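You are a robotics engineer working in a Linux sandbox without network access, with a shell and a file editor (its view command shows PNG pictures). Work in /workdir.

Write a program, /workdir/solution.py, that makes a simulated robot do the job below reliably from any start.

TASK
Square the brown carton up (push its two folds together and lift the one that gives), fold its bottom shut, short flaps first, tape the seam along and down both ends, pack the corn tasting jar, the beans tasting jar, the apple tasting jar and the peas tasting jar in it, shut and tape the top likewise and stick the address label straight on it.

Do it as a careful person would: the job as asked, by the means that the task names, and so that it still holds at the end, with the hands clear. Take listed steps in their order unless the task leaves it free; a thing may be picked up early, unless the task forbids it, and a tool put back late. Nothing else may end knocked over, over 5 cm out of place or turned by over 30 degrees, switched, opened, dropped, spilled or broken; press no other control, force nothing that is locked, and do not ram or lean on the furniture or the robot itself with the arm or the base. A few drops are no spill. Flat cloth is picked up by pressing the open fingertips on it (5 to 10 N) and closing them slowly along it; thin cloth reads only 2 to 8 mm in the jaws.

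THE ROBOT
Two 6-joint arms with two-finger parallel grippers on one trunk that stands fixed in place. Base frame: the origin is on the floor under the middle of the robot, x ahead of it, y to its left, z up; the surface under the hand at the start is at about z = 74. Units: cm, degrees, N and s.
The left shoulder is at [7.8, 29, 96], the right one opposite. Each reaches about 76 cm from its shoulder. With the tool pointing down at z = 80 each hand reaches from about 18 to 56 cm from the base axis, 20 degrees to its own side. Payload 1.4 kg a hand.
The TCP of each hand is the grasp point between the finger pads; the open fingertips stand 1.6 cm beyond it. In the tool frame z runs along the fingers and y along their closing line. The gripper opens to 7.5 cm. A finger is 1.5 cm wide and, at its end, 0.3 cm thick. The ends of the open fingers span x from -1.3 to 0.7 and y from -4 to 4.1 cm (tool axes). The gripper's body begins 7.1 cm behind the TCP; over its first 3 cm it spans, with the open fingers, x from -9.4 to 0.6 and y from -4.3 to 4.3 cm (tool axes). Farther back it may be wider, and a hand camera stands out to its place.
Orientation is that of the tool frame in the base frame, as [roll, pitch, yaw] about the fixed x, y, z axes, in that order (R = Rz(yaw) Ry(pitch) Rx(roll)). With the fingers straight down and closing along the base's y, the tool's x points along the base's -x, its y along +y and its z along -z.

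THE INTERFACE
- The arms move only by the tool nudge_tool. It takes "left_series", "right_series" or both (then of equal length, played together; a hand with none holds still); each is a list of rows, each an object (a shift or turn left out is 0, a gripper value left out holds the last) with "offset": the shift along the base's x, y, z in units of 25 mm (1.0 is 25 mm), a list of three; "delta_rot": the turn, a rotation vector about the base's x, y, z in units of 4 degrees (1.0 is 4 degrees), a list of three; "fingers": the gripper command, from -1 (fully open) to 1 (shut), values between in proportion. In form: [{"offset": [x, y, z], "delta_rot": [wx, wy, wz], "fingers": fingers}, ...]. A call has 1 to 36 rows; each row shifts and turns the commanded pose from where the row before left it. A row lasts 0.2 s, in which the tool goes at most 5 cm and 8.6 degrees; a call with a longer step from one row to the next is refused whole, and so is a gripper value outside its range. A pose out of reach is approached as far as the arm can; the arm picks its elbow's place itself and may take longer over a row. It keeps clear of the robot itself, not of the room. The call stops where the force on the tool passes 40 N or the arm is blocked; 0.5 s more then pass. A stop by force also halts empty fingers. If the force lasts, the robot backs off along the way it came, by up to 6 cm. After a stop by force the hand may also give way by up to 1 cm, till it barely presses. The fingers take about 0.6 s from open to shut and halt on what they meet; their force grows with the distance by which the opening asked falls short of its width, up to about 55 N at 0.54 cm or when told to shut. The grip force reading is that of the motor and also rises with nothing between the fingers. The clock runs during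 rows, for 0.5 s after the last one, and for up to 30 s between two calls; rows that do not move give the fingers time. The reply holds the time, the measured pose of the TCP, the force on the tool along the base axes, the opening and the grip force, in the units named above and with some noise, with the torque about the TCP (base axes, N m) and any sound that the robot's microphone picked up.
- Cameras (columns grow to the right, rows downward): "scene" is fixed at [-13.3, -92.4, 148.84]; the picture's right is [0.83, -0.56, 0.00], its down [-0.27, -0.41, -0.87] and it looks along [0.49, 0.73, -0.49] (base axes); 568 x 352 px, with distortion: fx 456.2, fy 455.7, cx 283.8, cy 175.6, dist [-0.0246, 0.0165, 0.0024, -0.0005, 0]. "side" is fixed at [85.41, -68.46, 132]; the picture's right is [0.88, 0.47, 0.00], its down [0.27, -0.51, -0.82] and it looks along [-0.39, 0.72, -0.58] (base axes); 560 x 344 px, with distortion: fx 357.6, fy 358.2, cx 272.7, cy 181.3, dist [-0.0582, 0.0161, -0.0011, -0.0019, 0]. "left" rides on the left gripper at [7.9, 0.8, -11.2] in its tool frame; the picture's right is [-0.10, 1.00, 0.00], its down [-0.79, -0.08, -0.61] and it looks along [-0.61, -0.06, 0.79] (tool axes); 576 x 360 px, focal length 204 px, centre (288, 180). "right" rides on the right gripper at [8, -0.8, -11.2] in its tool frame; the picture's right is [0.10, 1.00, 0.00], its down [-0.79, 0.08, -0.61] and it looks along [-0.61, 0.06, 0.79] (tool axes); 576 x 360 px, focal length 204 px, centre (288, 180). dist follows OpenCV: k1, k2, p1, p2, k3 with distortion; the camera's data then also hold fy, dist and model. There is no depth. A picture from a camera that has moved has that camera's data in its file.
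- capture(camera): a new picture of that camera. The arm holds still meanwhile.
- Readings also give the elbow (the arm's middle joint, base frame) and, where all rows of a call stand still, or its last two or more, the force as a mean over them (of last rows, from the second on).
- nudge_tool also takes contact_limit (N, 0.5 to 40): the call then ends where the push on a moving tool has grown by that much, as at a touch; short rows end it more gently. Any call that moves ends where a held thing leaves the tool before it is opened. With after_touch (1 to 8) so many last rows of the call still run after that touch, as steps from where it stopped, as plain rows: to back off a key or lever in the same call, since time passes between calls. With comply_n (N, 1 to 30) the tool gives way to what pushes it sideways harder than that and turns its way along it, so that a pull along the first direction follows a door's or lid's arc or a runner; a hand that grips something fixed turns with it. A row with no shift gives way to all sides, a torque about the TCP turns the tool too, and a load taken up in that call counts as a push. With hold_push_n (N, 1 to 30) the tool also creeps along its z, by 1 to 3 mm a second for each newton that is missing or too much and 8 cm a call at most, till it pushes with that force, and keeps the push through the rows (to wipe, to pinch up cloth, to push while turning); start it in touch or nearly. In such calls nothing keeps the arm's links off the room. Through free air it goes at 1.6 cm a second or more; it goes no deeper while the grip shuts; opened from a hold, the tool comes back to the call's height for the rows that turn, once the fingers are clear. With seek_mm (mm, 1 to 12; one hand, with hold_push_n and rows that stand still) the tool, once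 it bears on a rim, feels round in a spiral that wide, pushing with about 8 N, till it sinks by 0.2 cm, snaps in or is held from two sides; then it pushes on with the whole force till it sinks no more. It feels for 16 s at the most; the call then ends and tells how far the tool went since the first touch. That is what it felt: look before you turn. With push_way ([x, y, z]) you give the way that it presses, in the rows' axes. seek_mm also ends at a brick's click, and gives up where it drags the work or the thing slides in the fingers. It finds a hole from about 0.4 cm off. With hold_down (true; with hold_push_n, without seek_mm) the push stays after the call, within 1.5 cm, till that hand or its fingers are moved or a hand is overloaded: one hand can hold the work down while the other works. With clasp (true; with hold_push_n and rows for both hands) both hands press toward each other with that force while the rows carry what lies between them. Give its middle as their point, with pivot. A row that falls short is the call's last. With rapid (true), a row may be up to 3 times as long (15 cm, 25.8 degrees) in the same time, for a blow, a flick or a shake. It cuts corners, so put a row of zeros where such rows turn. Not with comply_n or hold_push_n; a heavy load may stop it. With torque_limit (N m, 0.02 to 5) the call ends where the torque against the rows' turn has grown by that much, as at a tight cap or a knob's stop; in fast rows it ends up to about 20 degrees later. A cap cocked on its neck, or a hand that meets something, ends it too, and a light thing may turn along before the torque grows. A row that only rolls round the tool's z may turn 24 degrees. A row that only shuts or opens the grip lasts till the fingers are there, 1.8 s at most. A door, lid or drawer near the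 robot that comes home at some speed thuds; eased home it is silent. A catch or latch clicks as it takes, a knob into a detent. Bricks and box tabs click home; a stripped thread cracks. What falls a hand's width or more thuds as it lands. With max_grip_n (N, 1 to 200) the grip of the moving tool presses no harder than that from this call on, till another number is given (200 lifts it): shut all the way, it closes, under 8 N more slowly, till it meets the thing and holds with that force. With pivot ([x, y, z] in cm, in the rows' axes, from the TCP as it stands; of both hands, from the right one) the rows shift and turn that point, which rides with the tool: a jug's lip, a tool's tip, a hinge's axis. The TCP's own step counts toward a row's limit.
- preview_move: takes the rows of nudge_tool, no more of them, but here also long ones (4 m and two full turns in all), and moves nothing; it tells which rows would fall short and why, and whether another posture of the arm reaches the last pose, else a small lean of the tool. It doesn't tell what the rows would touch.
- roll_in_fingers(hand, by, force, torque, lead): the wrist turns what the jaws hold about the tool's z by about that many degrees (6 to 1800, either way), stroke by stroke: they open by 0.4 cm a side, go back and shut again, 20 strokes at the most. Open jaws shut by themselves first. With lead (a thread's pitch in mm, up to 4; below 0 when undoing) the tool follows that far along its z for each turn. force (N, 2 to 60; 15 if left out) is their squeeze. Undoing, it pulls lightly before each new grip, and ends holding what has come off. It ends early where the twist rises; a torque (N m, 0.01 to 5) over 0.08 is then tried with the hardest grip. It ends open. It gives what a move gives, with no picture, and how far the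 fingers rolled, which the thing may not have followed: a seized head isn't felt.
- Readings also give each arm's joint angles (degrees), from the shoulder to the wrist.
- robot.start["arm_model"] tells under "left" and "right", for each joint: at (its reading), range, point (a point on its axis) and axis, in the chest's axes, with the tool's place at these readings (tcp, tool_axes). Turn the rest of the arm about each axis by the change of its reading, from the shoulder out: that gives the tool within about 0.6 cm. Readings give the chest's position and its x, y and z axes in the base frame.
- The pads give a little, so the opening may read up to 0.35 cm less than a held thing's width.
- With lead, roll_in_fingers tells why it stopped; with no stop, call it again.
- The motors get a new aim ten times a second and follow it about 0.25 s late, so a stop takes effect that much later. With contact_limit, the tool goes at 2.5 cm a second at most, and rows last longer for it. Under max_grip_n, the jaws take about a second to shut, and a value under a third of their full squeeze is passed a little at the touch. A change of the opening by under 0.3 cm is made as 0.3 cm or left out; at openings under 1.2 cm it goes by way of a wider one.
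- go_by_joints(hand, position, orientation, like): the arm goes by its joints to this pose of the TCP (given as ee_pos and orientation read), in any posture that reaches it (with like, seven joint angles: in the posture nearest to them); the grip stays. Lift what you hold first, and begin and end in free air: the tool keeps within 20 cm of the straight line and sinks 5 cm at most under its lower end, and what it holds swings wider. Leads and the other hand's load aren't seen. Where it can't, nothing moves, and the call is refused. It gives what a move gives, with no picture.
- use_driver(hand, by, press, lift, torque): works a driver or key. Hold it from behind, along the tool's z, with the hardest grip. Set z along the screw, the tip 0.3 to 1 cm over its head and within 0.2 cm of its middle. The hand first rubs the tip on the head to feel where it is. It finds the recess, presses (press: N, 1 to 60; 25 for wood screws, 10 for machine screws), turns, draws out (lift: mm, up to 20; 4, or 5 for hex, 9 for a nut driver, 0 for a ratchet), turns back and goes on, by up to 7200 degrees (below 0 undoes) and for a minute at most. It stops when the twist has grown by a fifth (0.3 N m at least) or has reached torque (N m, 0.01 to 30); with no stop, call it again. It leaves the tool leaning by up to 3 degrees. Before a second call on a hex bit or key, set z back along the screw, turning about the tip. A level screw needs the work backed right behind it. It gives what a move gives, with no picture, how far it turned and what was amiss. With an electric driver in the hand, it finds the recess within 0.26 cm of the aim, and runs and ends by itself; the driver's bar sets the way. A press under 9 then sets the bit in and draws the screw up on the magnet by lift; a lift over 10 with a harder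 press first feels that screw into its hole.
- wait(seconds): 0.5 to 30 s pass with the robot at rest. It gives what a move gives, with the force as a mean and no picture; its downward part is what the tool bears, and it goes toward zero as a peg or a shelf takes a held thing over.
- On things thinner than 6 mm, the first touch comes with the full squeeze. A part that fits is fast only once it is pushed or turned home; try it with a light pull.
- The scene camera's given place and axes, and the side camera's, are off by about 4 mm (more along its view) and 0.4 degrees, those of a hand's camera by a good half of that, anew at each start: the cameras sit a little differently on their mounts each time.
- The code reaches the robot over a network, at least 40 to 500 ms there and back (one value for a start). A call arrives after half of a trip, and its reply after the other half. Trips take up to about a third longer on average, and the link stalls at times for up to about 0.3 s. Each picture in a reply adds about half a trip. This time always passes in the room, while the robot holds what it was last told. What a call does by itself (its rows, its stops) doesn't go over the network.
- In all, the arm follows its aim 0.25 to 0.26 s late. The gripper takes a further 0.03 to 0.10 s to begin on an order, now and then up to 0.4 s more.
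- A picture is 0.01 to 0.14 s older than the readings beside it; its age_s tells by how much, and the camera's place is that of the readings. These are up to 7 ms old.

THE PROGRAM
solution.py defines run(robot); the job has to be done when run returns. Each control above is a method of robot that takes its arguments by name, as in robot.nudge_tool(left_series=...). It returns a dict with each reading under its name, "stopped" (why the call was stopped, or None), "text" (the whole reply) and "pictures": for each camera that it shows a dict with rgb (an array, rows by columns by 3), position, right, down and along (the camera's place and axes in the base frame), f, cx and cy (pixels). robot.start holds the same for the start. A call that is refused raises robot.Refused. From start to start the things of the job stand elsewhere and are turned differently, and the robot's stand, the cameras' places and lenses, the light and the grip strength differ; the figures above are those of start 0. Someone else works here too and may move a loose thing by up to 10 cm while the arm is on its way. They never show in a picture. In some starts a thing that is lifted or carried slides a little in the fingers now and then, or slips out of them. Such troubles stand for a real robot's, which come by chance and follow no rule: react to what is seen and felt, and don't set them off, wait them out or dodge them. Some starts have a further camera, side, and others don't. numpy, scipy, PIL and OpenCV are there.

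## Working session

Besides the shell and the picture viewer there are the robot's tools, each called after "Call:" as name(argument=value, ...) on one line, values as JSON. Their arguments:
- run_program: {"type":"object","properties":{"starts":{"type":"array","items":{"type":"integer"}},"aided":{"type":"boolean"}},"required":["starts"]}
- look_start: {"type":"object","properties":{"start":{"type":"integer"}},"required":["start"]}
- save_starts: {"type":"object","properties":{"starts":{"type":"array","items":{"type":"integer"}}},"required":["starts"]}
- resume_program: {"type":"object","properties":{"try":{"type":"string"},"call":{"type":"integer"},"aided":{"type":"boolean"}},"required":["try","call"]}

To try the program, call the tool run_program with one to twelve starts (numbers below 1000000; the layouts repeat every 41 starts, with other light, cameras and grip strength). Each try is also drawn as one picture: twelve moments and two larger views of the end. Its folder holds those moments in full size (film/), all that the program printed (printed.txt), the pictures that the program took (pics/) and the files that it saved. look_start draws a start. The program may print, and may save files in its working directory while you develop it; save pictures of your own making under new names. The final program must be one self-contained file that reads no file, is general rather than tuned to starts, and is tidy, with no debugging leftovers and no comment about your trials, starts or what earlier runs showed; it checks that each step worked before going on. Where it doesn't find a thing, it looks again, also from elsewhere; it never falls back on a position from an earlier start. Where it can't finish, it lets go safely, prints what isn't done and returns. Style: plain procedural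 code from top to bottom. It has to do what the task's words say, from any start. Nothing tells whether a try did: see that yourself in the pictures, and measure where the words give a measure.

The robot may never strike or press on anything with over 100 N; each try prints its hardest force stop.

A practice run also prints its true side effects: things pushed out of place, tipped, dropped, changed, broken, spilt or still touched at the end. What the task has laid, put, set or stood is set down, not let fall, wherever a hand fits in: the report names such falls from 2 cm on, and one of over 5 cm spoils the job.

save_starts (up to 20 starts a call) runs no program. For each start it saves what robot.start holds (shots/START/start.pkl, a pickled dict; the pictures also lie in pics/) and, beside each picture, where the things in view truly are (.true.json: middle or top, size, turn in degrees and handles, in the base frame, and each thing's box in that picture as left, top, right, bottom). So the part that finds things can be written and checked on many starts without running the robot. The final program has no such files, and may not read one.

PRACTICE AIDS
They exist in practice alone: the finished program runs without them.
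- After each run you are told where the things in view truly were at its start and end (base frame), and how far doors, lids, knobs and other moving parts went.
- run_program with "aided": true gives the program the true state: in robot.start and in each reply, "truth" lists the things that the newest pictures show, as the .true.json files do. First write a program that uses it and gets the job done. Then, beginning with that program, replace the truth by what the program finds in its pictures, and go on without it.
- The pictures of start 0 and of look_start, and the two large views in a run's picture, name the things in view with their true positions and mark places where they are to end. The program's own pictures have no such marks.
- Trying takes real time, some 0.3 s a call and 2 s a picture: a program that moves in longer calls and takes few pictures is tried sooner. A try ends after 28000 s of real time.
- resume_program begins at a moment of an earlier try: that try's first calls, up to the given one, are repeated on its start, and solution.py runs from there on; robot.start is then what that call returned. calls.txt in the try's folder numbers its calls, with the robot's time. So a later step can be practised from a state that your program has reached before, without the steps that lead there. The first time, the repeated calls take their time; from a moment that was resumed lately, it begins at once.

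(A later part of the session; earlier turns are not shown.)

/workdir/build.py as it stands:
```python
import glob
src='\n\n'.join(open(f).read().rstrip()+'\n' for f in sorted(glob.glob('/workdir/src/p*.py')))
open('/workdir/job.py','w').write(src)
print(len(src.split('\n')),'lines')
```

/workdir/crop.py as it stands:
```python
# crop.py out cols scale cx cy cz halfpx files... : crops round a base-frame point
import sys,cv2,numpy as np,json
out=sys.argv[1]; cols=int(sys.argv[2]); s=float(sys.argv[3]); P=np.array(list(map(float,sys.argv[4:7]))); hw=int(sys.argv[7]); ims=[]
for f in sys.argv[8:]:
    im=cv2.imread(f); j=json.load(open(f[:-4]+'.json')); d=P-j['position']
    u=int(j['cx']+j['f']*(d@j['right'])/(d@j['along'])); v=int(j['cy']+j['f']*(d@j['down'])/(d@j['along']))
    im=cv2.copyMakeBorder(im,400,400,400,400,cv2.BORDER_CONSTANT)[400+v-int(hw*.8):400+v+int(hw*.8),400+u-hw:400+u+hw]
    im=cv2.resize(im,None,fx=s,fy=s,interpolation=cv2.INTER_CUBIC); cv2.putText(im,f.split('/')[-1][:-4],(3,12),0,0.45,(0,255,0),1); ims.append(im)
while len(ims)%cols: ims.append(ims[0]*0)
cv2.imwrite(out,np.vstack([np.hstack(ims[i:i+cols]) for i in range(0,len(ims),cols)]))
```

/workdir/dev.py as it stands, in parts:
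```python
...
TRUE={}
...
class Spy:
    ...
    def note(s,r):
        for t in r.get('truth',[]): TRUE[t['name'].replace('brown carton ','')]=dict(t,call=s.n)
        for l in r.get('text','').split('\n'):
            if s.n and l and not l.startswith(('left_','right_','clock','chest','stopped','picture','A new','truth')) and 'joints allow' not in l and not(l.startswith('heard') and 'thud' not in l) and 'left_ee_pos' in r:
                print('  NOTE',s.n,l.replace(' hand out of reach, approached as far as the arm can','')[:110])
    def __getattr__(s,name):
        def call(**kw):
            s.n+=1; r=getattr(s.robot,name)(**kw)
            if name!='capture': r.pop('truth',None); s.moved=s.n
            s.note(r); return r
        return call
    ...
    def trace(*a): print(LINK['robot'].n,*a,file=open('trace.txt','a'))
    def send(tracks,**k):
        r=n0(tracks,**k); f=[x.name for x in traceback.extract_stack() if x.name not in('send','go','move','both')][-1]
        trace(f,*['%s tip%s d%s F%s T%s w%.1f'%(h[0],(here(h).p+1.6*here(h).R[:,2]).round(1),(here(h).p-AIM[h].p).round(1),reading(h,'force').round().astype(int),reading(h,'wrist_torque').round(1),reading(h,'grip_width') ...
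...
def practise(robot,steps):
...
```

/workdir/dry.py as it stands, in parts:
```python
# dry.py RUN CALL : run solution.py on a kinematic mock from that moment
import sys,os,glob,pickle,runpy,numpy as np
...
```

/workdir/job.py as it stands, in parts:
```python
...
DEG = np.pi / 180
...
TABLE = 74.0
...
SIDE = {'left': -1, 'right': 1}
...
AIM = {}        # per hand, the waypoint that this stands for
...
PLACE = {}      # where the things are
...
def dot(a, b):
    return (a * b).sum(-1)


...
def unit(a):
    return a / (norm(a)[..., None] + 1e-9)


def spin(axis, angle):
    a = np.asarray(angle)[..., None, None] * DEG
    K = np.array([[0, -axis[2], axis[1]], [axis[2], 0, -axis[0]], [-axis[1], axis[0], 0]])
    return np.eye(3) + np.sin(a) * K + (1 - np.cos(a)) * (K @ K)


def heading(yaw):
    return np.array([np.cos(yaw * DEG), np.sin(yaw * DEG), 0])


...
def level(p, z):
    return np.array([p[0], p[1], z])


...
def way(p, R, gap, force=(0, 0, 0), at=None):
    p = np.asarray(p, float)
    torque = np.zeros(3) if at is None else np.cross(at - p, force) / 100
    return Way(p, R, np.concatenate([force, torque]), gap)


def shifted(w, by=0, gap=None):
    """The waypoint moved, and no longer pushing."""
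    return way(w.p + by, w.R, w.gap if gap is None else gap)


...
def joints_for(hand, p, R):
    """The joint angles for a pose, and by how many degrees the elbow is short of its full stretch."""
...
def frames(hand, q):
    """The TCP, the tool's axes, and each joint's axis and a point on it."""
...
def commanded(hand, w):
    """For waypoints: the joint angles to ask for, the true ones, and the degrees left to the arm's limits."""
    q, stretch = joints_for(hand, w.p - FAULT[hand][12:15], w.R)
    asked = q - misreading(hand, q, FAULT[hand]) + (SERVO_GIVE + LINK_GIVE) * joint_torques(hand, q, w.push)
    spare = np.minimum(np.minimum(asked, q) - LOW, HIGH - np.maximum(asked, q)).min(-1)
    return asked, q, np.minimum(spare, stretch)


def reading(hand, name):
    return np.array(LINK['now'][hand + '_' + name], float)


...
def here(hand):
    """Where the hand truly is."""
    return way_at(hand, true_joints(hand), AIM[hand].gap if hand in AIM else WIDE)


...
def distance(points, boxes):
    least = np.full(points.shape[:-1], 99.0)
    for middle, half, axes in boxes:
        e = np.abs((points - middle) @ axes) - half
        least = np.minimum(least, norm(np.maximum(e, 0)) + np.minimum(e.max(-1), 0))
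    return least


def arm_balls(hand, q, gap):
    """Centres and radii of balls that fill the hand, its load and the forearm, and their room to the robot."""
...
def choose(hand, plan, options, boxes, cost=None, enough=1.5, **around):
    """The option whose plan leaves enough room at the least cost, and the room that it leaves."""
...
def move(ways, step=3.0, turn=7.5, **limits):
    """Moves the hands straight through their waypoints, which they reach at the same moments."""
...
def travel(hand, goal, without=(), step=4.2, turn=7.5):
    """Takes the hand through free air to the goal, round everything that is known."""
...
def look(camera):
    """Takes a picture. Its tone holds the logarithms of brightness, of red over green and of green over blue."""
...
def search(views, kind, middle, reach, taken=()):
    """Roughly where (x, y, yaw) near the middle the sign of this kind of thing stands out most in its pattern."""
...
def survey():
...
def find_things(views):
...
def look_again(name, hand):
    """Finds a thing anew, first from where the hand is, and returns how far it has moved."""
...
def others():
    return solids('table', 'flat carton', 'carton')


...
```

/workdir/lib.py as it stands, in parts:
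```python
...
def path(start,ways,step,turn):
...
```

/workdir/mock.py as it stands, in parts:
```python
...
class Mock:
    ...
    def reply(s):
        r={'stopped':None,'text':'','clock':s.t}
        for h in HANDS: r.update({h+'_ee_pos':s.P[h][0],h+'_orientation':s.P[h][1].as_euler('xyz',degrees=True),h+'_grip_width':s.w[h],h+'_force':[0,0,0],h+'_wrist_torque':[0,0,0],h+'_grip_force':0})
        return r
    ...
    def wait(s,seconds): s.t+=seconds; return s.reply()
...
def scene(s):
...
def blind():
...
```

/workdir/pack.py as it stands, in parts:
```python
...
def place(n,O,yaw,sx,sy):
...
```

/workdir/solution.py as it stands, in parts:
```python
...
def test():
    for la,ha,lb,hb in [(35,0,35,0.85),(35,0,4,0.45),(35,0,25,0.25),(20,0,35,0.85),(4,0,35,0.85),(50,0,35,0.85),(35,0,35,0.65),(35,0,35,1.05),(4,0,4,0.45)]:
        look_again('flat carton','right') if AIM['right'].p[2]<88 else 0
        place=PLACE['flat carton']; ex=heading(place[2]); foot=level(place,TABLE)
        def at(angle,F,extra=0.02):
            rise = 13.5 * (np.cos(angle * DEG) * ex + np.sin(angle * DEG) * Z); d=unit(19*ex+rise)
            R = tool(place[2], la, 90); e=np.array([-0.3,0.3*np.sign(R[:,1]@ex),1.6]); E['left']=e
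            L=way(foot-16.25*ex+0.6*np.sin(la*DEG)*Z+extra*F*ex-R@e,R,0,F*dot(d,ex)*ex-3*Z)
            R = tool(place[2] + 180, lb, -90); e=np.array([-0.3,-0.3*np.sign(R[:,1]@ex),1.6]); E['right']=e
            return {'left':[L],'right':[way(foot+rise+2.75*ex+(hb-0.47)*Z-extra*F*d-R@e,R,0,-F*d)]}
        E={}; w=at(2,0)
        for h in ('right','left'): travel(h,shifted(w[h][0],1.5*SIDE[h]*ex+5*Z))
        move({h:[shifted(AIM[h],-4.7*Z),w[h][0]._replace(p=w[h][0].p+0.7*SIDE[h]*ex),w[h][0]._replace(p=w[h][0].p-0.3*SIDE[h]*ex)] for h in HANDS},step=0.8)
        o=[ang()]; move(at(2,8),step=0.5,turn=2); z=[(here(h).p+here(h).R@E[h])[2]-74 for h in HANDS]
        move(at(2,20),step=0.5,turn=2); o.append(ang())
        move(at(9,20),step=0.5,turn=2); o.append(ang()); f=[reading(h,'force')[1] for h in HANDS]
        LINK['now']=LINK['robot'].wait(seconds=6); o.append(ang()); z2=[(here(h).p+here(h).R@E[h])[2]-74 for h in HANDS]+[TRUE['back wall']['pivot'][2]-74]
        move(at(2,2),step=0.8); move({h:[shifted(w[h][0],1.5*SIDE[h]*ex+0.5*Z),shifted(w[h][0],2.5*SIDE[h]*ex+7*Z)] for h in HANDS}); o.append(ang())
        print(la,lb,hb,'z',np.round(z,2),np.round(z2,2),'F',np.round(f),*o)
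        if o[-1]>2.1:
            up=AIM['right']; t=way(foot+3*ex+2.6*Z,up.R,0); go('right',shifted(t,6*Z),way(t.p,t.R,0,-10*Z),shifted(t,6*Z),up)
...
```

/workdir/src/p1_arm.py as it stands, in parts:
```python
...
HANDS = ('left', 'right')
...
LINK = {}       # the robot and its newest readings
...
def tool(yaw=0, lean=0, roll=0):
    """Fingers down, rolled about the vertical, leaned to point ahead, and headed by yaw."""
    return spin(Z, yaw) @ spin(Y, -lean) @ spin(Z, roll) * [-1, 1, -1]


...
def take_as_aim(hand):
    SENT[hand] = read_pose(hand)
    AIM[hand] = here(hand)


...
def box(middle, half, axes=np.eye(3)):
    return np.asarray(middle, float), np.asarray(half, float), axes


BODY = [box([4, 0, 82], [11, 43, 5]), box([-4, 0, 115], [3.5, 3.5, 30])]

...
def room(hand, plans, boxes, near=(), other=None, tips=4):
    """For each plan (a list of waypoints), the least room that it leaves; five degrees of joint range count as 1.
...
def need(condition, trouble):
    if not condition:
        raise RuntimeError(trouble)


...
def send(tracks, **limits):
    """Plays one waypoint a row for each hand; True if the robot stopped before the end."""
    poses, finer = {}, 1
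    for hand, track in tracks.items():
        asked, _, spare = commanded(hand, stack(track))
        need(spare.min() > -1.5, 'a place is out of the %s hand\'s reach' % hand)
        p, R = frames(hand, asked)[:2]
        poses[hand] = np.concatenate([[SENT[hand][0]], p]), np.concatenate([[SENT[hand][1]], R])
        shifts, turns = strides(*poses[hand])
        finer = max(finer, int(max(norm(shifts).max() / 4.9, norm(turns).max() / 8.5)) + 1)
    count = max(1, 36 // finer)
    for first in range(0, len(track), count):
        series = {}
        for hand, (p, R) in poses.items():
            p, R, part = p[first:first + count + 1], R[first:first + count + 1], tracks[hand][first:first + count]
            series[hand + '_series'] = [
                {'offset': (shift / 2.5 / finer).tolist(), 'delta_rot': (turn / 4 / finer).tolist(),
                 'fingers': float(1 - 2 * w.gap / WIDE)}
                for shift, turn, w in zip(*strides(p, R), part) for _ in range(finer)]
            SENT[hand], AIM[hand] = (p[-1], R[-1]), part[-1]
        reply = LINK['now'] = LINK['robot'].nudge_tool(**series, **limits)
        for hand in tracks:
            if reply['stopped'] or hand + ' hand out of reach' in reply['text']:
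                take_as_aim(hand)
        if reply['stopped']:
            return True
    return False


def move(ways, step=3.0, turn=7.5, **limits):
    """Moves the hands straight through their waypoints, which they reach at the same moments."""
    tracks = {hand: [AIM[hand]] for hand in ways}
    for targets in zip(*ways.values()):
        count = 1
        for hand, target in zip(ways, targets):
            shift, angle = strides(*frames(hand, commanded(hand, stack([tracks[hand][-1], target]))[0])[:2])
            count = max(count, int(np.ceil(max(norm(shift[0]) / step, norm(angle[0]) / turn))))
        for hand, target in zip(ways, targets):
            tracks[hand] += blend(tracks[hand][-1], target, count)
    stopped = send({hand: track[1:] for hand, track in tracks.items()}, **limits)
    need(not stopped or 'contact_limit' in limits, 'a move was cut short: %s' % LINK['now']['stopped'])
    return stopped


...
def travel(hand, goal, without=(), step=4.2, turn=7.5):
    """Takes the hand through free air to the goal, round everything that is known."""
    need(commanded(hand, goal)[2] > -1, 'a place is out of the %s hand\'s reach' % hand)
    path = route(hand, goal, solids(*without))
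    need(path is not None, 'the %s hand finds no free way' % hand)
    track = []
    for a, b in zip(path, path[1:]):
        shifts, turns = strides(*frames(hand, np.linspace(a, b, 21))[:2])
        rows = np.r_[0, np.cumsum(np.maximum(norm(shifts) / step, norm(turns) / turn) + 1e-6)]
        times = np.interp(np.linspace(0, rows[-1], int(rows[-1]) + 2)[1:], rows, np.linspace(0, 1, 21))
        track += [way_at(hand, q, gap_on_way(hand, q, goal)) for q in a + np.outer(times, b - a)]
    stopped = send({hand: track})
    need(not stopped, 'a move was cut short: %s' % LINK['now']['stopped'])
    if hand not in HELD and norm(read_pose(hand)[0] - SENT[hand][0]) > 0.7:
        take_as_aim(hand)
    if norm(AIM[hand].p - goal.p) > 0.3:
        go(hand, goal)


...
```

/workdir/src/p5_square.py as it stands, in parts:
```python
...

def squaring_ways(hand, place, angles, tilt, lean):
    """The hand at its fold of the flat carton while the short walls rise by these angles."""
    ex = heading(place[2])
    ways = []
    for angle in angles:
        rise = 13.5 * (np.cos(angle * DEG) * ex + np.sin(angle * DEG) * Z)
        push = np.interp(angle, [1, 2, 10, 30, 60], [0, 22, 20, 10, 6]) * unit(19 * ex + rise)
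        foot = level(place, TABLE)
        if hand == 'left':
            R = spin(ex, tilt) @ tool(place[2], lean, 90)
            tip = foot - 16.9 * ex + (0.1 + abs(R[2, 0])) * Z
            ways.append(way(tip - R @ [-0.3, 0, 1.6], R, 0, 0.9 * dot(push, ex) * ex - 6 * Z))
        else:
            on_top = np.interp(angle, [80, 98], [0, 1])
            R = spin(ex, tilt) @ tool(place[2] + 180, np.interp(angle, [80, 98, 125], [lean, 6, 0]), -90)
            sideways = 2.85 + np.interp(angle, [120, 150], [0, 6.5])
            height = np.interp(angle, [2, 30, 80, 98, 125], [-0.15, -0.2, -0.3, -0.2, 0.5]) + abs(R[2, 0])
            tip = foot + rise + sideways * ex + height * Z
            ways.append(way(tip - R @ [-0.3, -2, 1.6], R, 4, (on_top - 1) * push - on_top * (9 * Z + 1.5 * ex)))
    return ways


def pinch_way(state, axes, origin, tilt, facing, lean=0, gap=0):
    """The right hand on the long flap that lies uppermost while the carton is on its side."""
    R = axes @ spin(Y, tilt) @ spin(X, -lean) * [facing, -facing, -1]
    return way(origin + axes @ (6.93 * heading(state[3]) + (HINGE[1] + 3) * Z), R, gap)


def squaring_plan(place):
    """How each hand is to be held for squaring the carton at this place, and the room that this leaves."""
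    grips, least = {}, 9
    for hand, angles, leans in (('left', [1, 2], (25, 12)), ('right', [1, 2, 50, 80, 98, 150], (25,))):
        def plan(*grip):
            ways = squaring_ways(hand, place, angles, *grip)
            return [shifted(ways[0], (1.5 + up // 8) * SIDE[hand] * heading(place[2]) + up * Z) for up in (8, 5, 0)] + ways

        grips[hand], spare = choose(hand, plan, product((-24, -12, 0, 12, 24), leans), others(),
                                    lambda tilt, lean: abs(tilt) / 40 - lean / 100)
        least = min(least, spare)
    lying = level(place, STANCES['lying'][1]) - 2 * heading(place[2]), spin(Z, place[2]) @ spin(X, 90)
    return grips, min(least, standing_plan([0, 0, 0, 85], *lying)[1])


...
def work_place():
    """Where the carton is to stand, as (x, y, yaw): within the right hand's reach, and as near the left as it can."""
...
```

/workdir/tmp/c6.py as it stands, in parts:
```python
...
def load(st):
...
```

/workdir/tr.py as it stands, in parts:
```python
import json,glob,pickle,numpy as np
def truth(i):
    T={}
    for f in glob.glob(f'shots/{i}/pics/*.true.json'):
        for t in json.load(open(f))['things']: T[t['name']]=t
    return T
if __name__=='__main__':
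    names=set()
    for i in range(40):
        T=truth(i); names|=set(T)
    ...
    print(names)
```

```bash
cd /workdir && python3 - <<'EOF'
s=open('src/p1_arm.py').read()
s=s.replace("BODY = [box([4, 0, 82], [11, 43, 5]),","BODY = [box([4, 0, 82], [11.6, 43.6, 5.6]),")
s=s.replace("""        for hand in tracks:
            if reply['stopped'] or hand + ' hand out of reach' in reply['text']:
                take_as_aim(hand)
        if reply['stopped']:
            return True
""","""        stopped = reply['stopped'] or 'would meet' in reply['text']
        for hand in tracks:
            if stopped or hand + ' hand out of reach' in reply['text']:
                take_as_aim(hand)
        if stopped:
            return True
""")
s=s.replace("""need(not stopped or 'contact_limit' in limits, 'a move was cut short: %s' % LINK['now']['stopped'])""","""need(not stopped or 'contact_limit' in limits, 'a move was cut short')""")
s=s.replace("""    stopped = send({hand: track})
    need(not stopped, 'a move was cut short: %s' % LINK['now']['stopped'])
""","""    need(not send({hand: track}), 'a move was cut short')
""")
open('src/p1_arm.py','w').write(s)
s=open('dev.py').read()
s=s.replace("            s.note(r); return r","            if r.get('stopped'): print('  STOP',s.n,str(r['stopped'])[:80])\n            s.note(r); return r")
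open('dev.py','w').write(s)
s=open('solution.py').read()
s=s.replace("R = tool(place[2], la, 90); e=np.array([-0.3,","R = tool(place[2]+15, la, 90); e=np.array([-0.3+np.sign(R[:,0]@ex),").replace("R = tool(place[2] + 180, lb, -90); e=np.array([-0.3,","R = tool(place[2] + 200, lb, -90); e=np.array([-0.3-np.sign(R[:,0]@ex),")
s=s.replace("        E={}; w=at(2,0)\n","        E={}; w=at(2,0)\n        if LINK['robot'].start['clock']==0: print([room(h,[w[h]],others()) for h in HANDS])\n")
open('solution.py','w').write(s)
EOF
python3 build.py; python3 -c "
from mock import *
blind(); scene(9); import solution; solution.look=lambda c:0; solution.look_again=job.look_again; TRUE['back wall']={'now':177,'pivot':[0,0,0]}; solution.test()" 2>&1| tail -8
```

```text
1224 lines
[array([-1.46]), array([0.66])]
50 35 0.85 z [0.53 1.52] [  1.69   4.18 -74.  ] F [0. 0.] 3 3 3 3 3
[array([0.48]), array([0.53])]
35 35 0.65 z [0.58 1.32] [  1.87   3.98 -74.  ] F [0. 0.] 3 3 3 3 3
[array([0.48]), array([0.76])]
35 35 1.05 z [0.58 1.72] [  1.87   4.38 -74.  ] F [0. 0.] 3 3 3 3 3
[array([1.33]), array([2.15])]
4 4 0.45 z [0.01 0.66] [  0.77   2.91 -74.  ] F [0. 0.] 3 3 3 3 3
```

```bash
cd /workdir && sed -i 's/(50,0,35,0.85),//' solution.py && python3 -c "
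from mock import *
blind(); scene(9); import solution; solution.look=lambda c:0; solution.look_again=job.look_again; TRUE['back wall']={'now':177,'pivot':[0,0,0]}; solution.test()" 2>&1| grep array | tr '\n' ' '
```

```text
[array([0.48]), array([0.66])] [array([0.48]), array([2.15])] [array([0.48]), array([1.18])] [array([2.49]), array([0.66])] [array([1.33]), array([0.66])] [array([0.48]), array([0.53])] [array([0.48]), array([0.76])] [array([1.33]), array([2.15])] 
```

Call:
resume_program(try="068_start9", call=46, aided=true)

```text
start 9: the program ran to its end; ended at 81 s after 5 calls; force stops 0; side effects: none; picture: runs/074_start9/film.png
truly, at the start (base frame, cm): corn tasting jar middle [33.4, 30.4, 77.9], turned -100.0 degrees; brown carton inside top [35.9, -7.3, 81.1], turned -117.0 degrees; beans tasting jar middle [31.9, 21.5, 77.9], turned -100.0 degrees; apple tasting jar middle [41.9, 28.9, 77.9], turned -100.0 degrees; peas tasting jar middle [40.4, 20.1, 77.9], turned -100.0 degrees; address label middle [51.4, 14.8, 81.5], turned -93.0 degrees; brown carton left bottom flap middle [33.9, -3.1, 74.8], turned to 0.0 degrees (shut 90.0, open 0.0); brown carton front bottom flap middle [32.3, -5.4, 74.2], turned to 0.0 degrees (shut 90.0, open 0.0); brown carton left wall middle [40.7, -6.6, 74.8], turned to 2.0 degrees (shut 90.0, open 0.0); brown carton back bottom flap middle [26.1, -17.4, 75.0], turned to 0.0 degrees (shut 90.0, open 0.0); brown carton right bottom flap middle [25.2, -20.1, 74.4], turned to -0.0 degrees (shut 90.0, open 0.0); brown carton back wall middle [33.3, -21.1, 75.0], turned to 178.0 degrees (shut 90.0, open 0.0); tasting jar board middle [36.9, 25.2, 74.4], turned -100.0 degrees; brown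 carton left top flap middle [47.4, -10.1, 74.8], turned to 0.0 degrees (shut 90.0, open 0.0); brown carton front top flap middle [46.5, -12.7, 74.2], turned to 0.0 degrees (shut 90.0, open 0.0); brown carton right wall middle [32.0, -23.6, 74.4], turned to 2.0 degrees (shut 90.0, open 0.0)
truly, at the end (base frame, cm): brown carton middle [39.4, -9.1, 74.2], turned -117.0 degrees; corn tasting jar middle [33.4, 30.4, 77.9], turned -100.0 degrees; brown carton inside top [35.9, -7.3, 81.1], turned -117.0 degrees; beans tasting jar middle [31.9, 21.5, 77.9], turned -100.0 degrees; apple tasting jar middle [41.9, 28.9, 77.9], turned -100.0 degrees; peas tasting jar middle [40.4, 20.1, 77.9], turned -100.0 degrees; address label middle [51.4, 14.8, 81.5], turned -93.0 degrees; brown carton left wall middle [40.7, -6.6, 74.8], turned to 2.0 degrees (shut 90.0, open 0.0); brown carton right wall middle [32.0, -23.6, 74.4], turned to 2.0 degrees (shut 90.0, open 0.0); brown carton left top flap middle [47.4, -10.1, 74.8], turned to 0.0 degrees (shut 90.0, open 0.0); brown carton left bottom flap middle [33.9, -3.1, 74.8], turned to 0.0 degrees (shut 90.0, open 0.0); brown carton right bottom flap middle [25.2, -20.1, 74.4], turned to -0.0 degrees (shut 90.0, open 0.0); brown carton back wall middle [33.3, -21.1, 75.0], turned to 178.0 degrees (shut 90.0, open 0.0); brown carton right top flap middle [38.8, -27.0, 74.4], turned to -0.0 degrees (shut 90.0, open 0.0); brown carton back bottom flap middle [26.1, -17.4, 75.0], turned to 0.0 degrees (shut 90.0, open 0.0); brown carton front top flap middle [46.5, -12.7, 74.2], turned to 0.0 degrees (shut 90.0, open 0.0)
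truly, parts that move: brown carton left bottom flap turns from 90 (shut) to 0 (open) degrees: 0 at the start, 0 to 0 on the way, 0 at the end; brown carton front bottom flap turns from 90 (shut) to 0 (open) degrees: 0 at the start, 0 to 0 on the way, 0 at the end; brown carton left wall turns from 90 (shut) to 0 (open) degrees: 2 at the start, 2 to 2 on the way, 2 at the end; brown carton back bottom flap turns from 90 (shut) to 0 (open) degrees: 0 at the start, 0 to 0 on the way, 0 at the end; brown carton right bottom flap turns from 90 (shut) to 0 (open) degrees: -0 at the start, -0 to -0 on the way, -0 at the end; brown carton back wall turns from 90 (shut) to 0 (open) degrees: 178 at the start, 178 to 178 on the way, 178 at the end; brown carton left top flap turns from 90 (shut) to 0 (open) degrees: 0 at the start, 0 to 0 on the way, 0 at the end; brown carton front top flap turns from 90 (shut) to 0 (open) degrees: 0 at the start, 0 to 0 on the way, 0 at the end
  NOTE 49 right: row 4 (row 4: the arm would meet the robot's body; short by 0.7 cm and 0.0 degrees)
FAILED x n49 RuntimeError('a move was cut short') [('move', 343), ('need', 288)]
```

```bash
cd /workdir && sed -n 3p runs/074_start9/trace.txt | cut -c80-220; python3 -c "
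from mock import *
scene(9); import re
l=open('runs/074_start9/trace.txt').read().split('\n')[2]
m=re.search(r'r tip\[(.*?)\]',l)
t=np.array(m.group(1).split(),float); R=tool(83,35,-90); q=joints_for('right',t-1.6*R[:,2],R)[0]; c,r,o=arm_balls('right',q,0); d=distance(c,BODY)-r; print(q.round(),o,d.min(),d.argmin(),c[d.argmin()])
S=pickle.load(open('runs/068_start9/state_found.pkl','rb'))[0]; FAULT.update(S['FAULT']); print(FAULT['right'])
for t,R in ((t,R),(np.array([27.7,-30.9,77.8]),tool(63,35,-90))):
    a=commanded('right',way(t-1.6*R[:,2],R,0))[0]; p,Q=frames('right',a)[:2]; print(p+Q@[8,-0.8,-11.2])
"; grep -l "preview_move" runs/*/solution.py *.py
```

```text
[ 26.7 -30.9  77.3] d[0. 0. 0.] F[0 0 0] T[-0.  0. -0.] w0.0
[-26.  26. 132.  35.  57. -23.] 0.3713863858325821 0.3713863858325821 33 [ 17.96 -37.22  87.79]
[ 0.3  -0.02  0.09  1.04  1.46  2.57 -0.01 -0.31  0.19 -0.34 -0.44  0.09  0.69  0.17  0.19  0.1   0.61]
[ 17.43 -38.45  86.58]
[ 16.46 -35.05  87.17]
runs/003_start0/solution.py
```

```bash
cd /workdir && sed -i 's/\[11.6, 43.6, 5.6\]/[12.2, 44, 5.6]/' src/p1_arm.py && python3 build.py && sed -i 's/foot=level(place,TABLE)/foot=level(place,TABLE)+2.5*heading(place[2]+90)/' solution.py && python3 -c "
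from mock import *
blind(); scene(9); import solution; solution.look=lambda c:0; solution.look_again=job.look_again; TRUE['back wall']={'now':177,'pivot':[0,0,0]}; solution.test()" 2>&1| grep array | tr '\n' ' '
```

```text
1224 lines
[array([1.05]), array([-0.78])] [array([1.05]), array([2.84])] [array([1.05]), array([-0.11])] [array([1.18]), array([-0.78])] [array([-2.63]), array([-0.78])] 
```

```bash
cd /workdir && sed -i 's/+2.5\*heading/+1.5*heading/; s/place\[2\] + 200/place[2] + 190/' solution.py && sed -i 's/for la,ha,lb,hb in .*/for la,ha,lb,hb in [(35,0,25,0.85),(35,0,4,0.45),(35,0,25,0.3),(20,0,25,0.85),(35,0,25,0.65),(35,0,25,1.05),(8,0,25,0.85),(8,0,4,0.45)]:/' solution.py && python3 -c "
from mock import *
blind(); scene(9); import solution; solution.look=lambda c:0; solution.look_again=job.look_again; TRUE['back wall']={'now':177,'pivot':[0,0,0]}; solution.test()" 2>&1| grep -E "array|Error" | tr '\n' ' '
```

```text
    raise RuntimeError(trouble) RuntimeError: a place is out of the left hand's reach [array([0.64]), array([0.66])] [array([0.64]), array([2.42])] [array([0.64]), array([0.29])] [array([2.76]), array([0.66])] [array([0.64]), array([0.51])] [array([0.64]), array([0.81])] [array([0.02]), array([0.66])] 
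```

```bash
cd /workdir && sed -i 's/(8,0,25,0.85),(8,0,4,0.45)/(12,0,25,0.85),(12,0,4,0.45)/' solution.py && python3 -c "
from mock import *
blind(); scene(9); import solution; solution.look=lambda c:0; solution.look_again=job.look_again; TRUE['back wall']={'now':177,'pivot':[0,0,0]}; solution.test()" 2>&1| grep -E "array|Error" | tr '\n' ' ' | cut -c1-100
```

```text
    raise RuntimeError(trouble) RuntimeError: a place is out of the left hand's reach [array([0.64])
```

```bash
cd /workdir && sed -i 's/,(12,0,25,0.85),(12,0,4,0.45)/,(20,0,4,0.45)/' solution.py && python3 -c "
from mock import *
blind(); scene(9); import solution; solution.look=lambda c:0; solution.look_again=job.look_again; TRUE['back wall']={'now':177,'pivot':[0,0,0]}; solution.test()" 2>&1| grep -E "Error|^20" | cut -c1-100
```

```text
20 25 0.85 z [0.4  1.46] [  1.55   4.11 -74.  ] F [0. 0.] 3 3 3 3 3
20 4 0.45 z [0.4 0.7] [  1.55   3.   -74.  ] F [0. 0.] 3 3 3 3 3
```

Call:
resume_program(try="068_start9", call=46, aided=true)

```text
start 9: the program ran to its end; ended at 127 s after 40 calls; force stops 1, the hardest at 42 N; side effects: gift label feed is still touched; picture: runs/075_start9/film.png
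truly, at the start (base frame, cm): corn tasting jar middle [33.4, 30.4, 77.9], turned -100.0 degrees; brown carton inside top [35.9, -7.3, 81.1], turned -117.0 degrees; beans tasting jar middle [31.9, 21.5, 77.9], turned -100.0 degrees; apple tasting jar middle [41.9, 28.9, 77.9], turned -100.0 degrees; peas tasting jar middle [40.4, 20.1, 77.9], turned -100.0 degrees; address label middle [51.4, 14.8, 81.5], turned -93.0 degrees; brown carton left bottom flap middle [33.9, -3.1, 74.8], turned to 0.0 degrees (shut 90.0, open 0.0); brown carton front bottom flap middle [32.3, -5.4, 74.2], turned to 0.0 degrees (shut 90.0, open 0.0); brown carton left wall middle [40.7, -6.6, 74.8], turned to 2.0 degrees (shut 90.0, open 0.0); brown carton back bottom flap middle [26.1, -17.4, 75.0], turned to 0.0 degrees (shut 90.0, open 0.0); brown carton right bottom flap middle [25.2, -20.1, 74.4], turned to -0.0 degrees (shut 90.0, open 0.0); brown carton back wall middle [33.3, -21.1, 75.0], turned to 178.0 degrees (shut 90.0, open 0.0); tasting jar board middle [36.9, 25.2, 74.4], turned -100.0 degrees; brown carton left top flap middle [47.4, -10.1, 74.8], turned to 0.0 degrees (shut 90.0, open 0.0); brown carton front top flap middle [46.5, -12.7, 74.2], turned to 0.0 degrees (shut 90.0, open 0.0); brown carton right wall middle [32.0, -23.6, 74.4], turned to 2.0 degrees (shut 90.0, open 0.0)
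truly, at the end (base frame, cm): brown carton middle [43.1, -1.0, 74.2], turned -117.0 degrees; corn tasting jar middle [33.4, 30.4, 77.9], turned -100.0 degrees; brown carton inside top [39.6, 0.7, 81.1], turned -117.0 degrees; beans tasting jar middle [31.9, 21.5, 77.9], turned -100.0 degrees; apple tasting jar middle [41.9, 28.9, 77.9], turned -100.0 degrees; peas tasting jar middle [40.4, 20.1, 77.9], turned -100.0 degrees; address label middle [51.4, 14.9, 81.5], turned -93.0 degrees; brown carton right wall middle [35.8, -15.6, 74.4], turned to 2.0 degrees (shut 90.0, open 0.0); brown carton left wall middle [44.4, 1.4, 74.8], turned to 2.0 degrees (shut 90.0, open 0.0); label feeder middle [54.6, 14.7, 77.7], turned -93.0 degrees; brown carton left top flap middle [51.2, -2.0, 74.8], turned to 0.1 degrees (shut 90.0, open 0.0); brown carton back wall middle [37.1, -13.1, 75.0], turned to 178.0 degrees (shut 90.0, open 0.0); brown carton right bottom flap middle [29.0, -12.1, 74.4], turned to 0.4 degrees (shut 90.0, open 0.0); brown carton left bottom flap middle [37.6, 4.9, 74.8], turned to 0.1 degrees (shut 90.0, open 0.0); brown carton front top flap middle [50.3, -4.6, 74.2], turned to 0.0 degrees (shut 90.0, open 0.0); brown carton back top flap middle [44.2, -16.7, 75.0], turned to 0.1 degrees (shut 90.0, open 0.0)
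truly, parts that move: brown carton left bottom flap turns from 90 (shut) to 0 (open) degrees: 0 at the start, 0 to 0.1 on the way, 0.1 at the end; brown carton front bottom flap turns from 90 (shut) to 0 (open) degrees: 0 at the start, 0 to 0 on the way, 0 at the end; brown carton left wall turns from 90 (shut) to 0 (open) degrees: 2 at the start, 2 to 8.1 on the way, 2 at the end; brown carton back bottom flap turns from 90 (shut) to 0 (open) degrees: 0 at the start, 0 to 0.1 on the way, 0.1 at the end; brown carton right bottom flap turns from 90 (shut) to 0 (open) degrees: -0 at the start, -0 to 0.4 on the way, 0.4 at the end; brown carton back wall turns from 90 (shut) to 0 (open) degrees: 178 at the start, 171.9 to 178 on the way, 178 at the end; brown carton left top flap turns from 90 (shut) to 0 (open) degrees: 0 at the start, 0 to 0.1 on the way, 0.1 at the end; brown carton front top flap turns from 90 (shut) to 0 (open) degrees: 0 at the start, 0 to 0 on the way, 0 at the end
35 25 0.85 z [0.07 1.05] [0.02 2.34 2.3 ] F [ 14. -13.] 2.0 2.0 8.1 8.1 2.0
35 4 0.45 z [2.32 0.95] [1.88 3.42 0.8 ] F [-1.  0.] 2.0 2.0 2.0 2.0 2.0
  STOP 84 stopped in row 9 (left hand): the force on the tool passed its limit at 42 N (th
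  NOTE 84 stops so far: 1, the hardest at 42 N
FAILED x n84 RuntimeError('a move was cut short') [('move', 343), ('need', 288)]
```

```bash
cd /workdir && sed -E 's/ T\[[^]]*\]//g; s/ w[0-9.]+//g' runs/075_start9/trace.txt | cut -c1-170
```

```text
47 travel r tip[ 28.2 -31.4  79.7] d[0. 0. 0.] F[ 0 -1  2]
48 travel l tip[46.   0.4 79.2] d[-0.4  0.2  0. ] F[ 4 -1  0]
49 test l tip[45.9 -0.6 74. ] d[ 0.3  0.8 -0.1] F[4 5 5] r tip[ 29.  -29.9  74.9] d[ 0.  -0.   0.2] F[-1  0  0]
51 test l tip[45.6 -1.1 73.9] d[-0.1  0.2 -0.2] F[0 8 3] r tip[ 28.9 -29.6  74.9] d[0.  0.3 0.2] F[-3 -3  1]
52 test l tip[45.6 -1.4 73.9] d[-0.   0.1 -0.2] F[12 15  7] r tip[ 28.5 -29.8  74.9] d[-0.5 -0.1  0.2] F[ -7 -16   2]
54 test l tip[45.5 -1.5 73.9] d[-0.   0.  -0.3] F[ 8 14  5] r tip[ 28.6 -29.8  76.3] d[-0.5 -0.2 -0.1] F[ -8 -13   1]
58 test l tip[45.5 -1.5 74. ] d[-0.2 -0.2 -0.1] F[2 0 0] r tip[ 28.7 -30.1  75. ] d[-0.1 -0.   0.3] F[-1  0  0]
59 test l tip[46.6  1.  81.2] d[-0.3 -0.1  0. ] F[ 4 -2 -1] r tip[ 27.6 -32.2  81.8] d[-0.1  0.1  0. ] F[ 1  0 -1]
63 settle flat carton 3 [  35.9  -12.8 -121.1] 0.40
64 travel r tip[ 26.6 -28.4  79.7] d[-0.   0.1  0.2] F[0 0 1]
65 travel l tip[46.8  1.6 79.3] d[-0.3 -0.   0.1] F[-4  2  0]
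66 test l tip[46.7  1.3 76.3] d[0.6 1.1 2.2] F[ 5  7 30] r tip[ 27.6 -27.   74.7] d[-0.   0.   0.3] F[ 0 -1  0]
68 test l tip[46.7  1.3 76.2] d[0.5 1.  2. ] F[ 7 16 28] r tip[ 29.4 -25.7  74.9] d[1.8 1.3 0.4] F[-1  0  0]
69 test l tip[43.  -2.9 75.6] d[-3.  -2.9  1.3] F[-1  0  0] r tip[ 32.4 -23.3  75.6] d[4.5 3.4 1.1] F[ 1 -1 -1]
71 test l tip[42.9 -3.  75.6] d[-3.  -2.9  1.3] F[ 0 -1  0] r tip[ 32.5 -23.3  77.2] d[4.5 3.3 1.1] F[ 1  0 -2]
75 test l tip[45.1 -0.7 75.1] d[-1.1 -1.   0.9] F[-3 -1  4] r tip[ 28.  -26.7  74.8] d[0.5 0.5 0.4] F[1 0 0]
76 test l tip[47.4  2.5 81. ] d[-0.2 -0.  -0.1] F[ 1 -1 -1] r tip[ 25.9 -29.3  81.6] d[-0.3  0.2  0.1] F[ 0 -1 -1]
80 settle flat carton 3 [ 37.  -13.1  63. ] 0.19
80 settle flat carton 3 [  40.2   -6.7 -117. ] 0.41
81 travel r tip[ 31.9 -23.2  79.6] d[-0.3 -0.1  0.4] F[-2  0  0]
82 travel l tip[50.   7.7 79.9] d[-0.3 -0.8  0.7] F[ 4 -3  3]
83 travel l tip[50.   8.  79.8] d[-0.3 -0.5  0.6] F[-3 -4  2]
84 test l tip[49.1  6.7 79.8] d[0. 0. 0.] F[-5  2  7] r tip[ 32.4 -22.6  74.5] d[0. 0. 0.] F[ 1  0 -1]
```

```bash
cd /workdir && ls runs/075_start9/pics | grep png | tr '\n' ' '; P=runs/075_start9/pics; python3 crop.py tmp/a.png 3 2 37 -15 75 100 $(ls $P/*scene.png | sed -n '1p;5p;6p')
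```

```text
064_scene.png 067_scene.png 069_scene.png 072_scene.png 075_scene.png 076_right.png 077_scene.png 078_side.png 083_scene.png 086_scene.png 088_scene.png 091_scene.png 094_scene.png 095_right.png 096_scene.png 097_side.png 103_scene.png 104_side.png 
```

View /workdir/tmp/a.png

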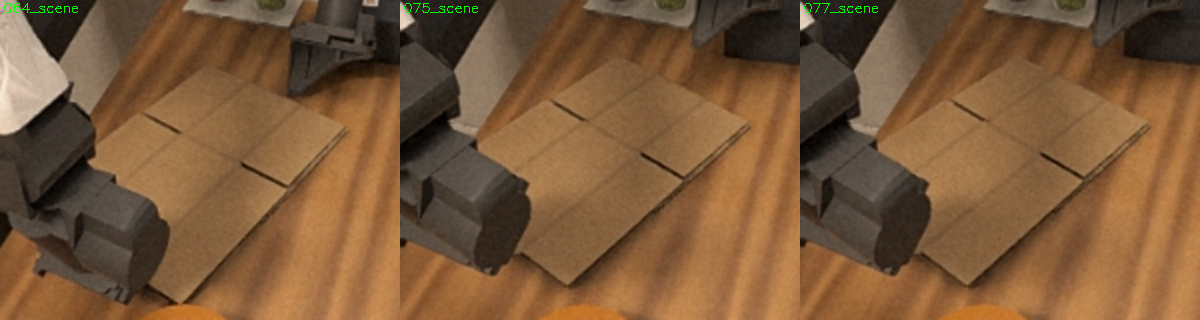

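```bash
cd /workdir && python3 - <<'EOF'
s=open('src/p5_square.py').read()
a=s.index('def squaring_ways'); b=s.index('def pinch_way')
s=s[:a]+'''def squaring_way(hand, place, angle, force, tilt, lean, higher=0):
    """The hand at its fold of the flat carton, pushing so hard, while the short walls stand at this angle.

    The carton only gives to a push along the line between its creases, so one corner of a fingertip leads.
    """
    ex, s, corner = heading(place[2]), SIDE[hand], np.sign(tilt + 0.1)
    diagonal = (19 + 13.5 * np.cos(angle * DEG)) * ex + 13.5 * np.sin(angle * DEG) * Z
    crease = level(place, TABLE + 0.35) - 16.25 * ex
    if hand == 'left':
        gap, tip, crease = 0, [corner - 0.3, -0.3, 1.6], crease - 0.2 * Z
        push = force * dot(unit(diagonal), ex) * ex - min(force, 3) * Z
    else:
        on_top, lean = np.interp(angle, [80, 98], [0, 1]), np.interp(angle, [80, 98, 115], [lean, 4, -3])
        gap, tip = 4, [corner - 0.3, -2, 1.6]
        crease = crease + diagonal + np.interp(angle, [30, 98, 115], [higher, 0, 0.55]) * Z
        push = (on_top - 1) * force * unit(diagonal) - on_top * (9 * Z + 1.5 * ex)
    R = spin(Z, -12 * s * corner) @ spin(ex, tilt) @ tool(place[2] + 90 + 90 * s, lean, -90 * s)
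    return way(crease + 0.02 * push - R @ tip, R, gap, push, crease)


'''+s[b:]
a=s.index('def squaring_plan'); b=s.index('    lying = level')
s=s[:a]+'''def squaring_plan(place):
    """How each hand is to be held for squaring the carton at this place, and the room that this leaves."""
    grips, least = {}, 9
    for hand, angles, leans in (('left', [], (35, 25, 15)), ('right', [50, 80, 98, 148], (25,))):
        def plan(*grip):
            at = squaring_way(hand, place, 2, 22, *grip)
            return ([shifted(at, (1.5 + up // 8) * SIDE[hand] * heading(place[2]) + up * Z) for up in (8, 5, 0)]
                    + [at] + [squaring_way(hand, place, angle, 6, *grip) for angle in angles])

        grips[hand], spare = choose(hand, plan, product((-24, -12, 0, 12, 24), leans), others(),
                                    lambda tilt, lean: abs(tilt) / 40 - lean / 40)
        least = min(least, spare)
'''+s[b:]
open('src/p5_square.py','w').write(s)
EOF
python3 build.py; cat > solution.py <<'EOF'
import sys; sys.path.insert(0,'/workdir')
from dev import *
def ang():
    look('scene'); return round(180-TRUE['back wall']['now'],1)
def test():
    PLACE['work']=work_place()
    for la,hi in [(35,0),(35,-0.2),(35,0.2),(35,-0.4),(25,0),(15,0),(25,-0.2),(35,0.4)]:
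        look_again('flat carton','right') if AIM['right'].p[2]<88 else 0
        place=PLACE['flat carton']; ex=heading(place[2]); grips,sp=squaring_plan(place); grips['left']=(grips['left'][0],la)
        def at(angle,F): return {h:[squaring_way(h,place,angle,F,*grips[h],hi)] for h in HANDS}
        w=at(2,0); E={'left':np.array([0.7,-.3,1.6]),'right':np.array([0.7,-2,1.6])}; rm=room('left',[w['left']],others())[0]
        if LINK['robot'].start['clock']==0: print(grips,sp,rm,[(w[h][0].R[:,0]@ex,w[h][0].R[2,0],w[h][0].R[:,1]@ex) for h in HANDS])
        if rm<0.3: print('skip',la); continue
        for h in ('right','left'): travel(h,shifted(w[h][0],1.5*SIDE[h]*ex+5*Z))
        move({h:[shifted(w[h][0],SIDE[h]*ex+0.4*Z),shifted(w[h][0],0.4*SIDE[h]*ex+0.15*(h=='left')*Z),shifted(w[h][0],-0.3*SIDE[h]*ex)] for h in HANDS},step=0.8)
        move(at(2,8),step=0.5,turn=2); z=[(here(h).p+here(h).R@E[h])[2]-74 for h in HANDS]; dd=(here('right').p+here('right').R@E['right']-here('left').p-here('left').R@E['left'])@ex
        o=[]
        if dd>31:
            move(at(9,12),step=0.5,turn=2); o.append(ang())
            move(at(9,17),step=0.5,turn=2); o.append(ang())
            move(at(9,23),step=0.5,turn=2); o.append(ang())
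            LINK['now']=LINK['robot'].wait(seconds=4); o.append(ang())
        f=[reading(h,'force')[1] for h in HANDS]; z2=[(here(h).p+here(h).R@E[h])[2]-74 for h in HANDS]+[TRUE['back wall']['pivot'][2]-74]
        move(at(2,2),step=0.8); move({h:[shifted(w[h][0],0.7*SIDE[h]*ex+1.5*Z),shifted(w[h][0],1.5*SIDE[h]*ex+7*Z)] for h in HANDS})
        print(la,hi,place.round(1),'d%.1f'%dd,'z',np.round(z,2),np.round(z2,2),'F',np.round(f),*o)
def run(robot): practise(robot,[('found',lambda:find_things(survey())),('x',test)])
EOF
python3 -c "
from mock import *
blind(); import solution; solution.look=lambda c:0; solution.look_again=job.look_again; TRUE['back wall']={'now':177,'pivot':[0,0,0]}
for s in (0,): scene(s); solution.test()" 2>&1| cut -c1-250 | sed 's/np.float64//g' | head -12
```

```text
1223 lines
{'left': (12, 35), 'right': (24, 25)} 0.7506234832530027 0.06252256844635218 [((0.20336832153789997), (-0.2079116908177594), (-0.8260457509133282)), ((-0.18993678073735704), (-0.40673664307580026), np
skip 35
{'left': (12, 35), 'right': (24, 25)} 0.7506234832530027 0.06252256844635218 [((0.20336832153789997), (-0.2079116908177594), (-0.8260457509133282)), ((-0.18993678073735704), (-0.40673664307580026), np
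skip 35
{'left': (12, 35), 'right': (24, 25)} 0.7506234832530027 0.06252256844635218 [((0.20336832153789997), (-0.2079116908177594), (-0.8260457509133282)), ((-0.18993678073735704), (-0.40673664307580026), np
skip 35
{'left': (12, 35), 'right': (24, 25)} 0.7506234832530027 0.06252256844635218 [((0.20336832153789997), (-0.2079116908177594), (-0.8260457509133282)), ((-0.18993678073735704), (-0.40673664307580026), np
skip 35
{'left': (12, 25), 'right': (24, 25)} 0.7506234832530027 0.7461381200079282 [((0.20336832153789997), (-0.2079116908177594), (-0.9047714216215998)), ((-0.18993678073735704), (-0.40673664307580026), np.
25 0 [ 54.2 -19.2 -87. ] d27.5 z [0.72 1.05] [  0.72   1.05 -74.  ] F [0. 0.]
{'left': (12, 15), 'right': (24, 25)} 0.7506234832530027 1.1302583082127626 [((0.20336832153789997), (-0.20791169081775937), (-0.9560060705203296)), ((-0.18993678073735704), (-0.40673664307580026), np
15 0 [ 54.2 -19.2 -87. ] d27.1 z [0.63 1.05] [  0.63   1.05 -74.  ] F [0. 0.]
```

```bash
cd /workdir && python3 - <<'EOF'
s=open('src/p5_square.py').read()
s=s.replace("""            at = squaring_way(hand, place, 2, 22, *grip)
""","""            at = squaring_way(hand, place, 2, 0, *grip)
""").replace("""+ [at] + [squaring_way(hand, place, angle, 6, *grip) for angle in angles])""","""+ [squaring_way(hand, place, angle, 22 if angle < 20 else 6, *grip) for angle in angles])""").replace("('left', [], (35, 25, 15)), ('right', [50,","('left', [9], (30, 22, 15)), ('right', [9, 50,").replace("(1.5 + up // 8) * SIDE","(0.6 + up / 5) * SIDE")
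open('src/p5_square.py','w').write(s)
s=open('solution.py').read()
s=s.replace("[(35,0),(35,-0.2),(35,0.2),(35,-0.4),(25,0),(15,0),(25,-0.2),(35,0.4)]","[(28,0),(28,-0.2),(28,0.2),(15,0),(28,-0.4),(15,0.2),(28,0.4)]")
open('solution.py','w').write(s)
EOF
python3 build.py; python3 -c "
from mock import *
blind(); import solution; solution.look=lambda c:0; solution.look_again=job.look_again; TRUE['back wall']={'now':177,'pivot':[0,0,0]}
for s in (0,): scene(s); solution.test()" 2>&1| cut -c1-90 | sed 's/np.float64//g' | head -8
```

```text
1223 lines
{'left': (0, 28), 'right': (24, 25)} 0.5656574848676228 0.9612887427485021 [((0.
28 0 [ 54.2 -19.2 -87. ] d27.8 z [0.58 1.05] [  0.58   1.05 -74.  ] F [0. 0.]
{'left': (0, 28), 'right': (24, 25)} 0.5656574848676228 0.9612887427485021 [((0.
28 -0.2 [ 54.2 -19.2 -87. ] d27.8 z [0.58 0.85] [  0.58   0.85 -74.  ] F [0. 0.]
{'left': (0, 28), 'right': (24, 25)} 0.5656574848676228 0.9612887427485021 [((0.
28 0.2 [ 54.2 -19.2 -87. ] d27.8 z [0.58 1.25] [  0.58   1.25 -74.  ] F [0. 0.]
{'left': (0, 15), 'right': (24, 25)} 0.5656574848676228 -4.876109931436599 [((0.
skip 15
```

```bash
cd /workdir && sed -i "s/grips\['left'\]=(grips\['left'\]\[0\],la)/grips['left']=(20 if la<20 else 6,la)/" solution.py; python3 -c "
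from mock import *
blind(); import solution; solution.look=lambda c:0; solution.look_again=job.look_again; TRUE['back wall']={'now':177,'pivot':[0,0,0]}
for s in (0,): scene(s); solution.test()
for h,g in (('left',(6,28)),('left',(20,15)),('right',(24,25))): print(commanded(h,squaring_way(h,PLACE['flat carton'],9,23,*g))[2])" 2>&1| cut -c1-90 | sed 's/np.float64//g' | tail -7
```

```text
{'left': (20, 15), 'right': (24, 25)} 0.5656574848676228 1.6909242028567806 [((0
15 0.2 [ 54.2 -19.2 -87. ] d27.0 z [0.7  1.25] [  0.7    1.25 -74.  ] F [0. 0.]
{'left': (6, 28), 'right': (24, 25)} 0.5656574848676228 1.100911585725894 [((0.2
28 0.4 [ 54.2 -19.2 -87. ] d27.7 z [0.66 1.45] [  0.66   1.45 -74.  ] F [0. 0.]
17.721927880381656
22.984035985063258
48.26247272767381
```

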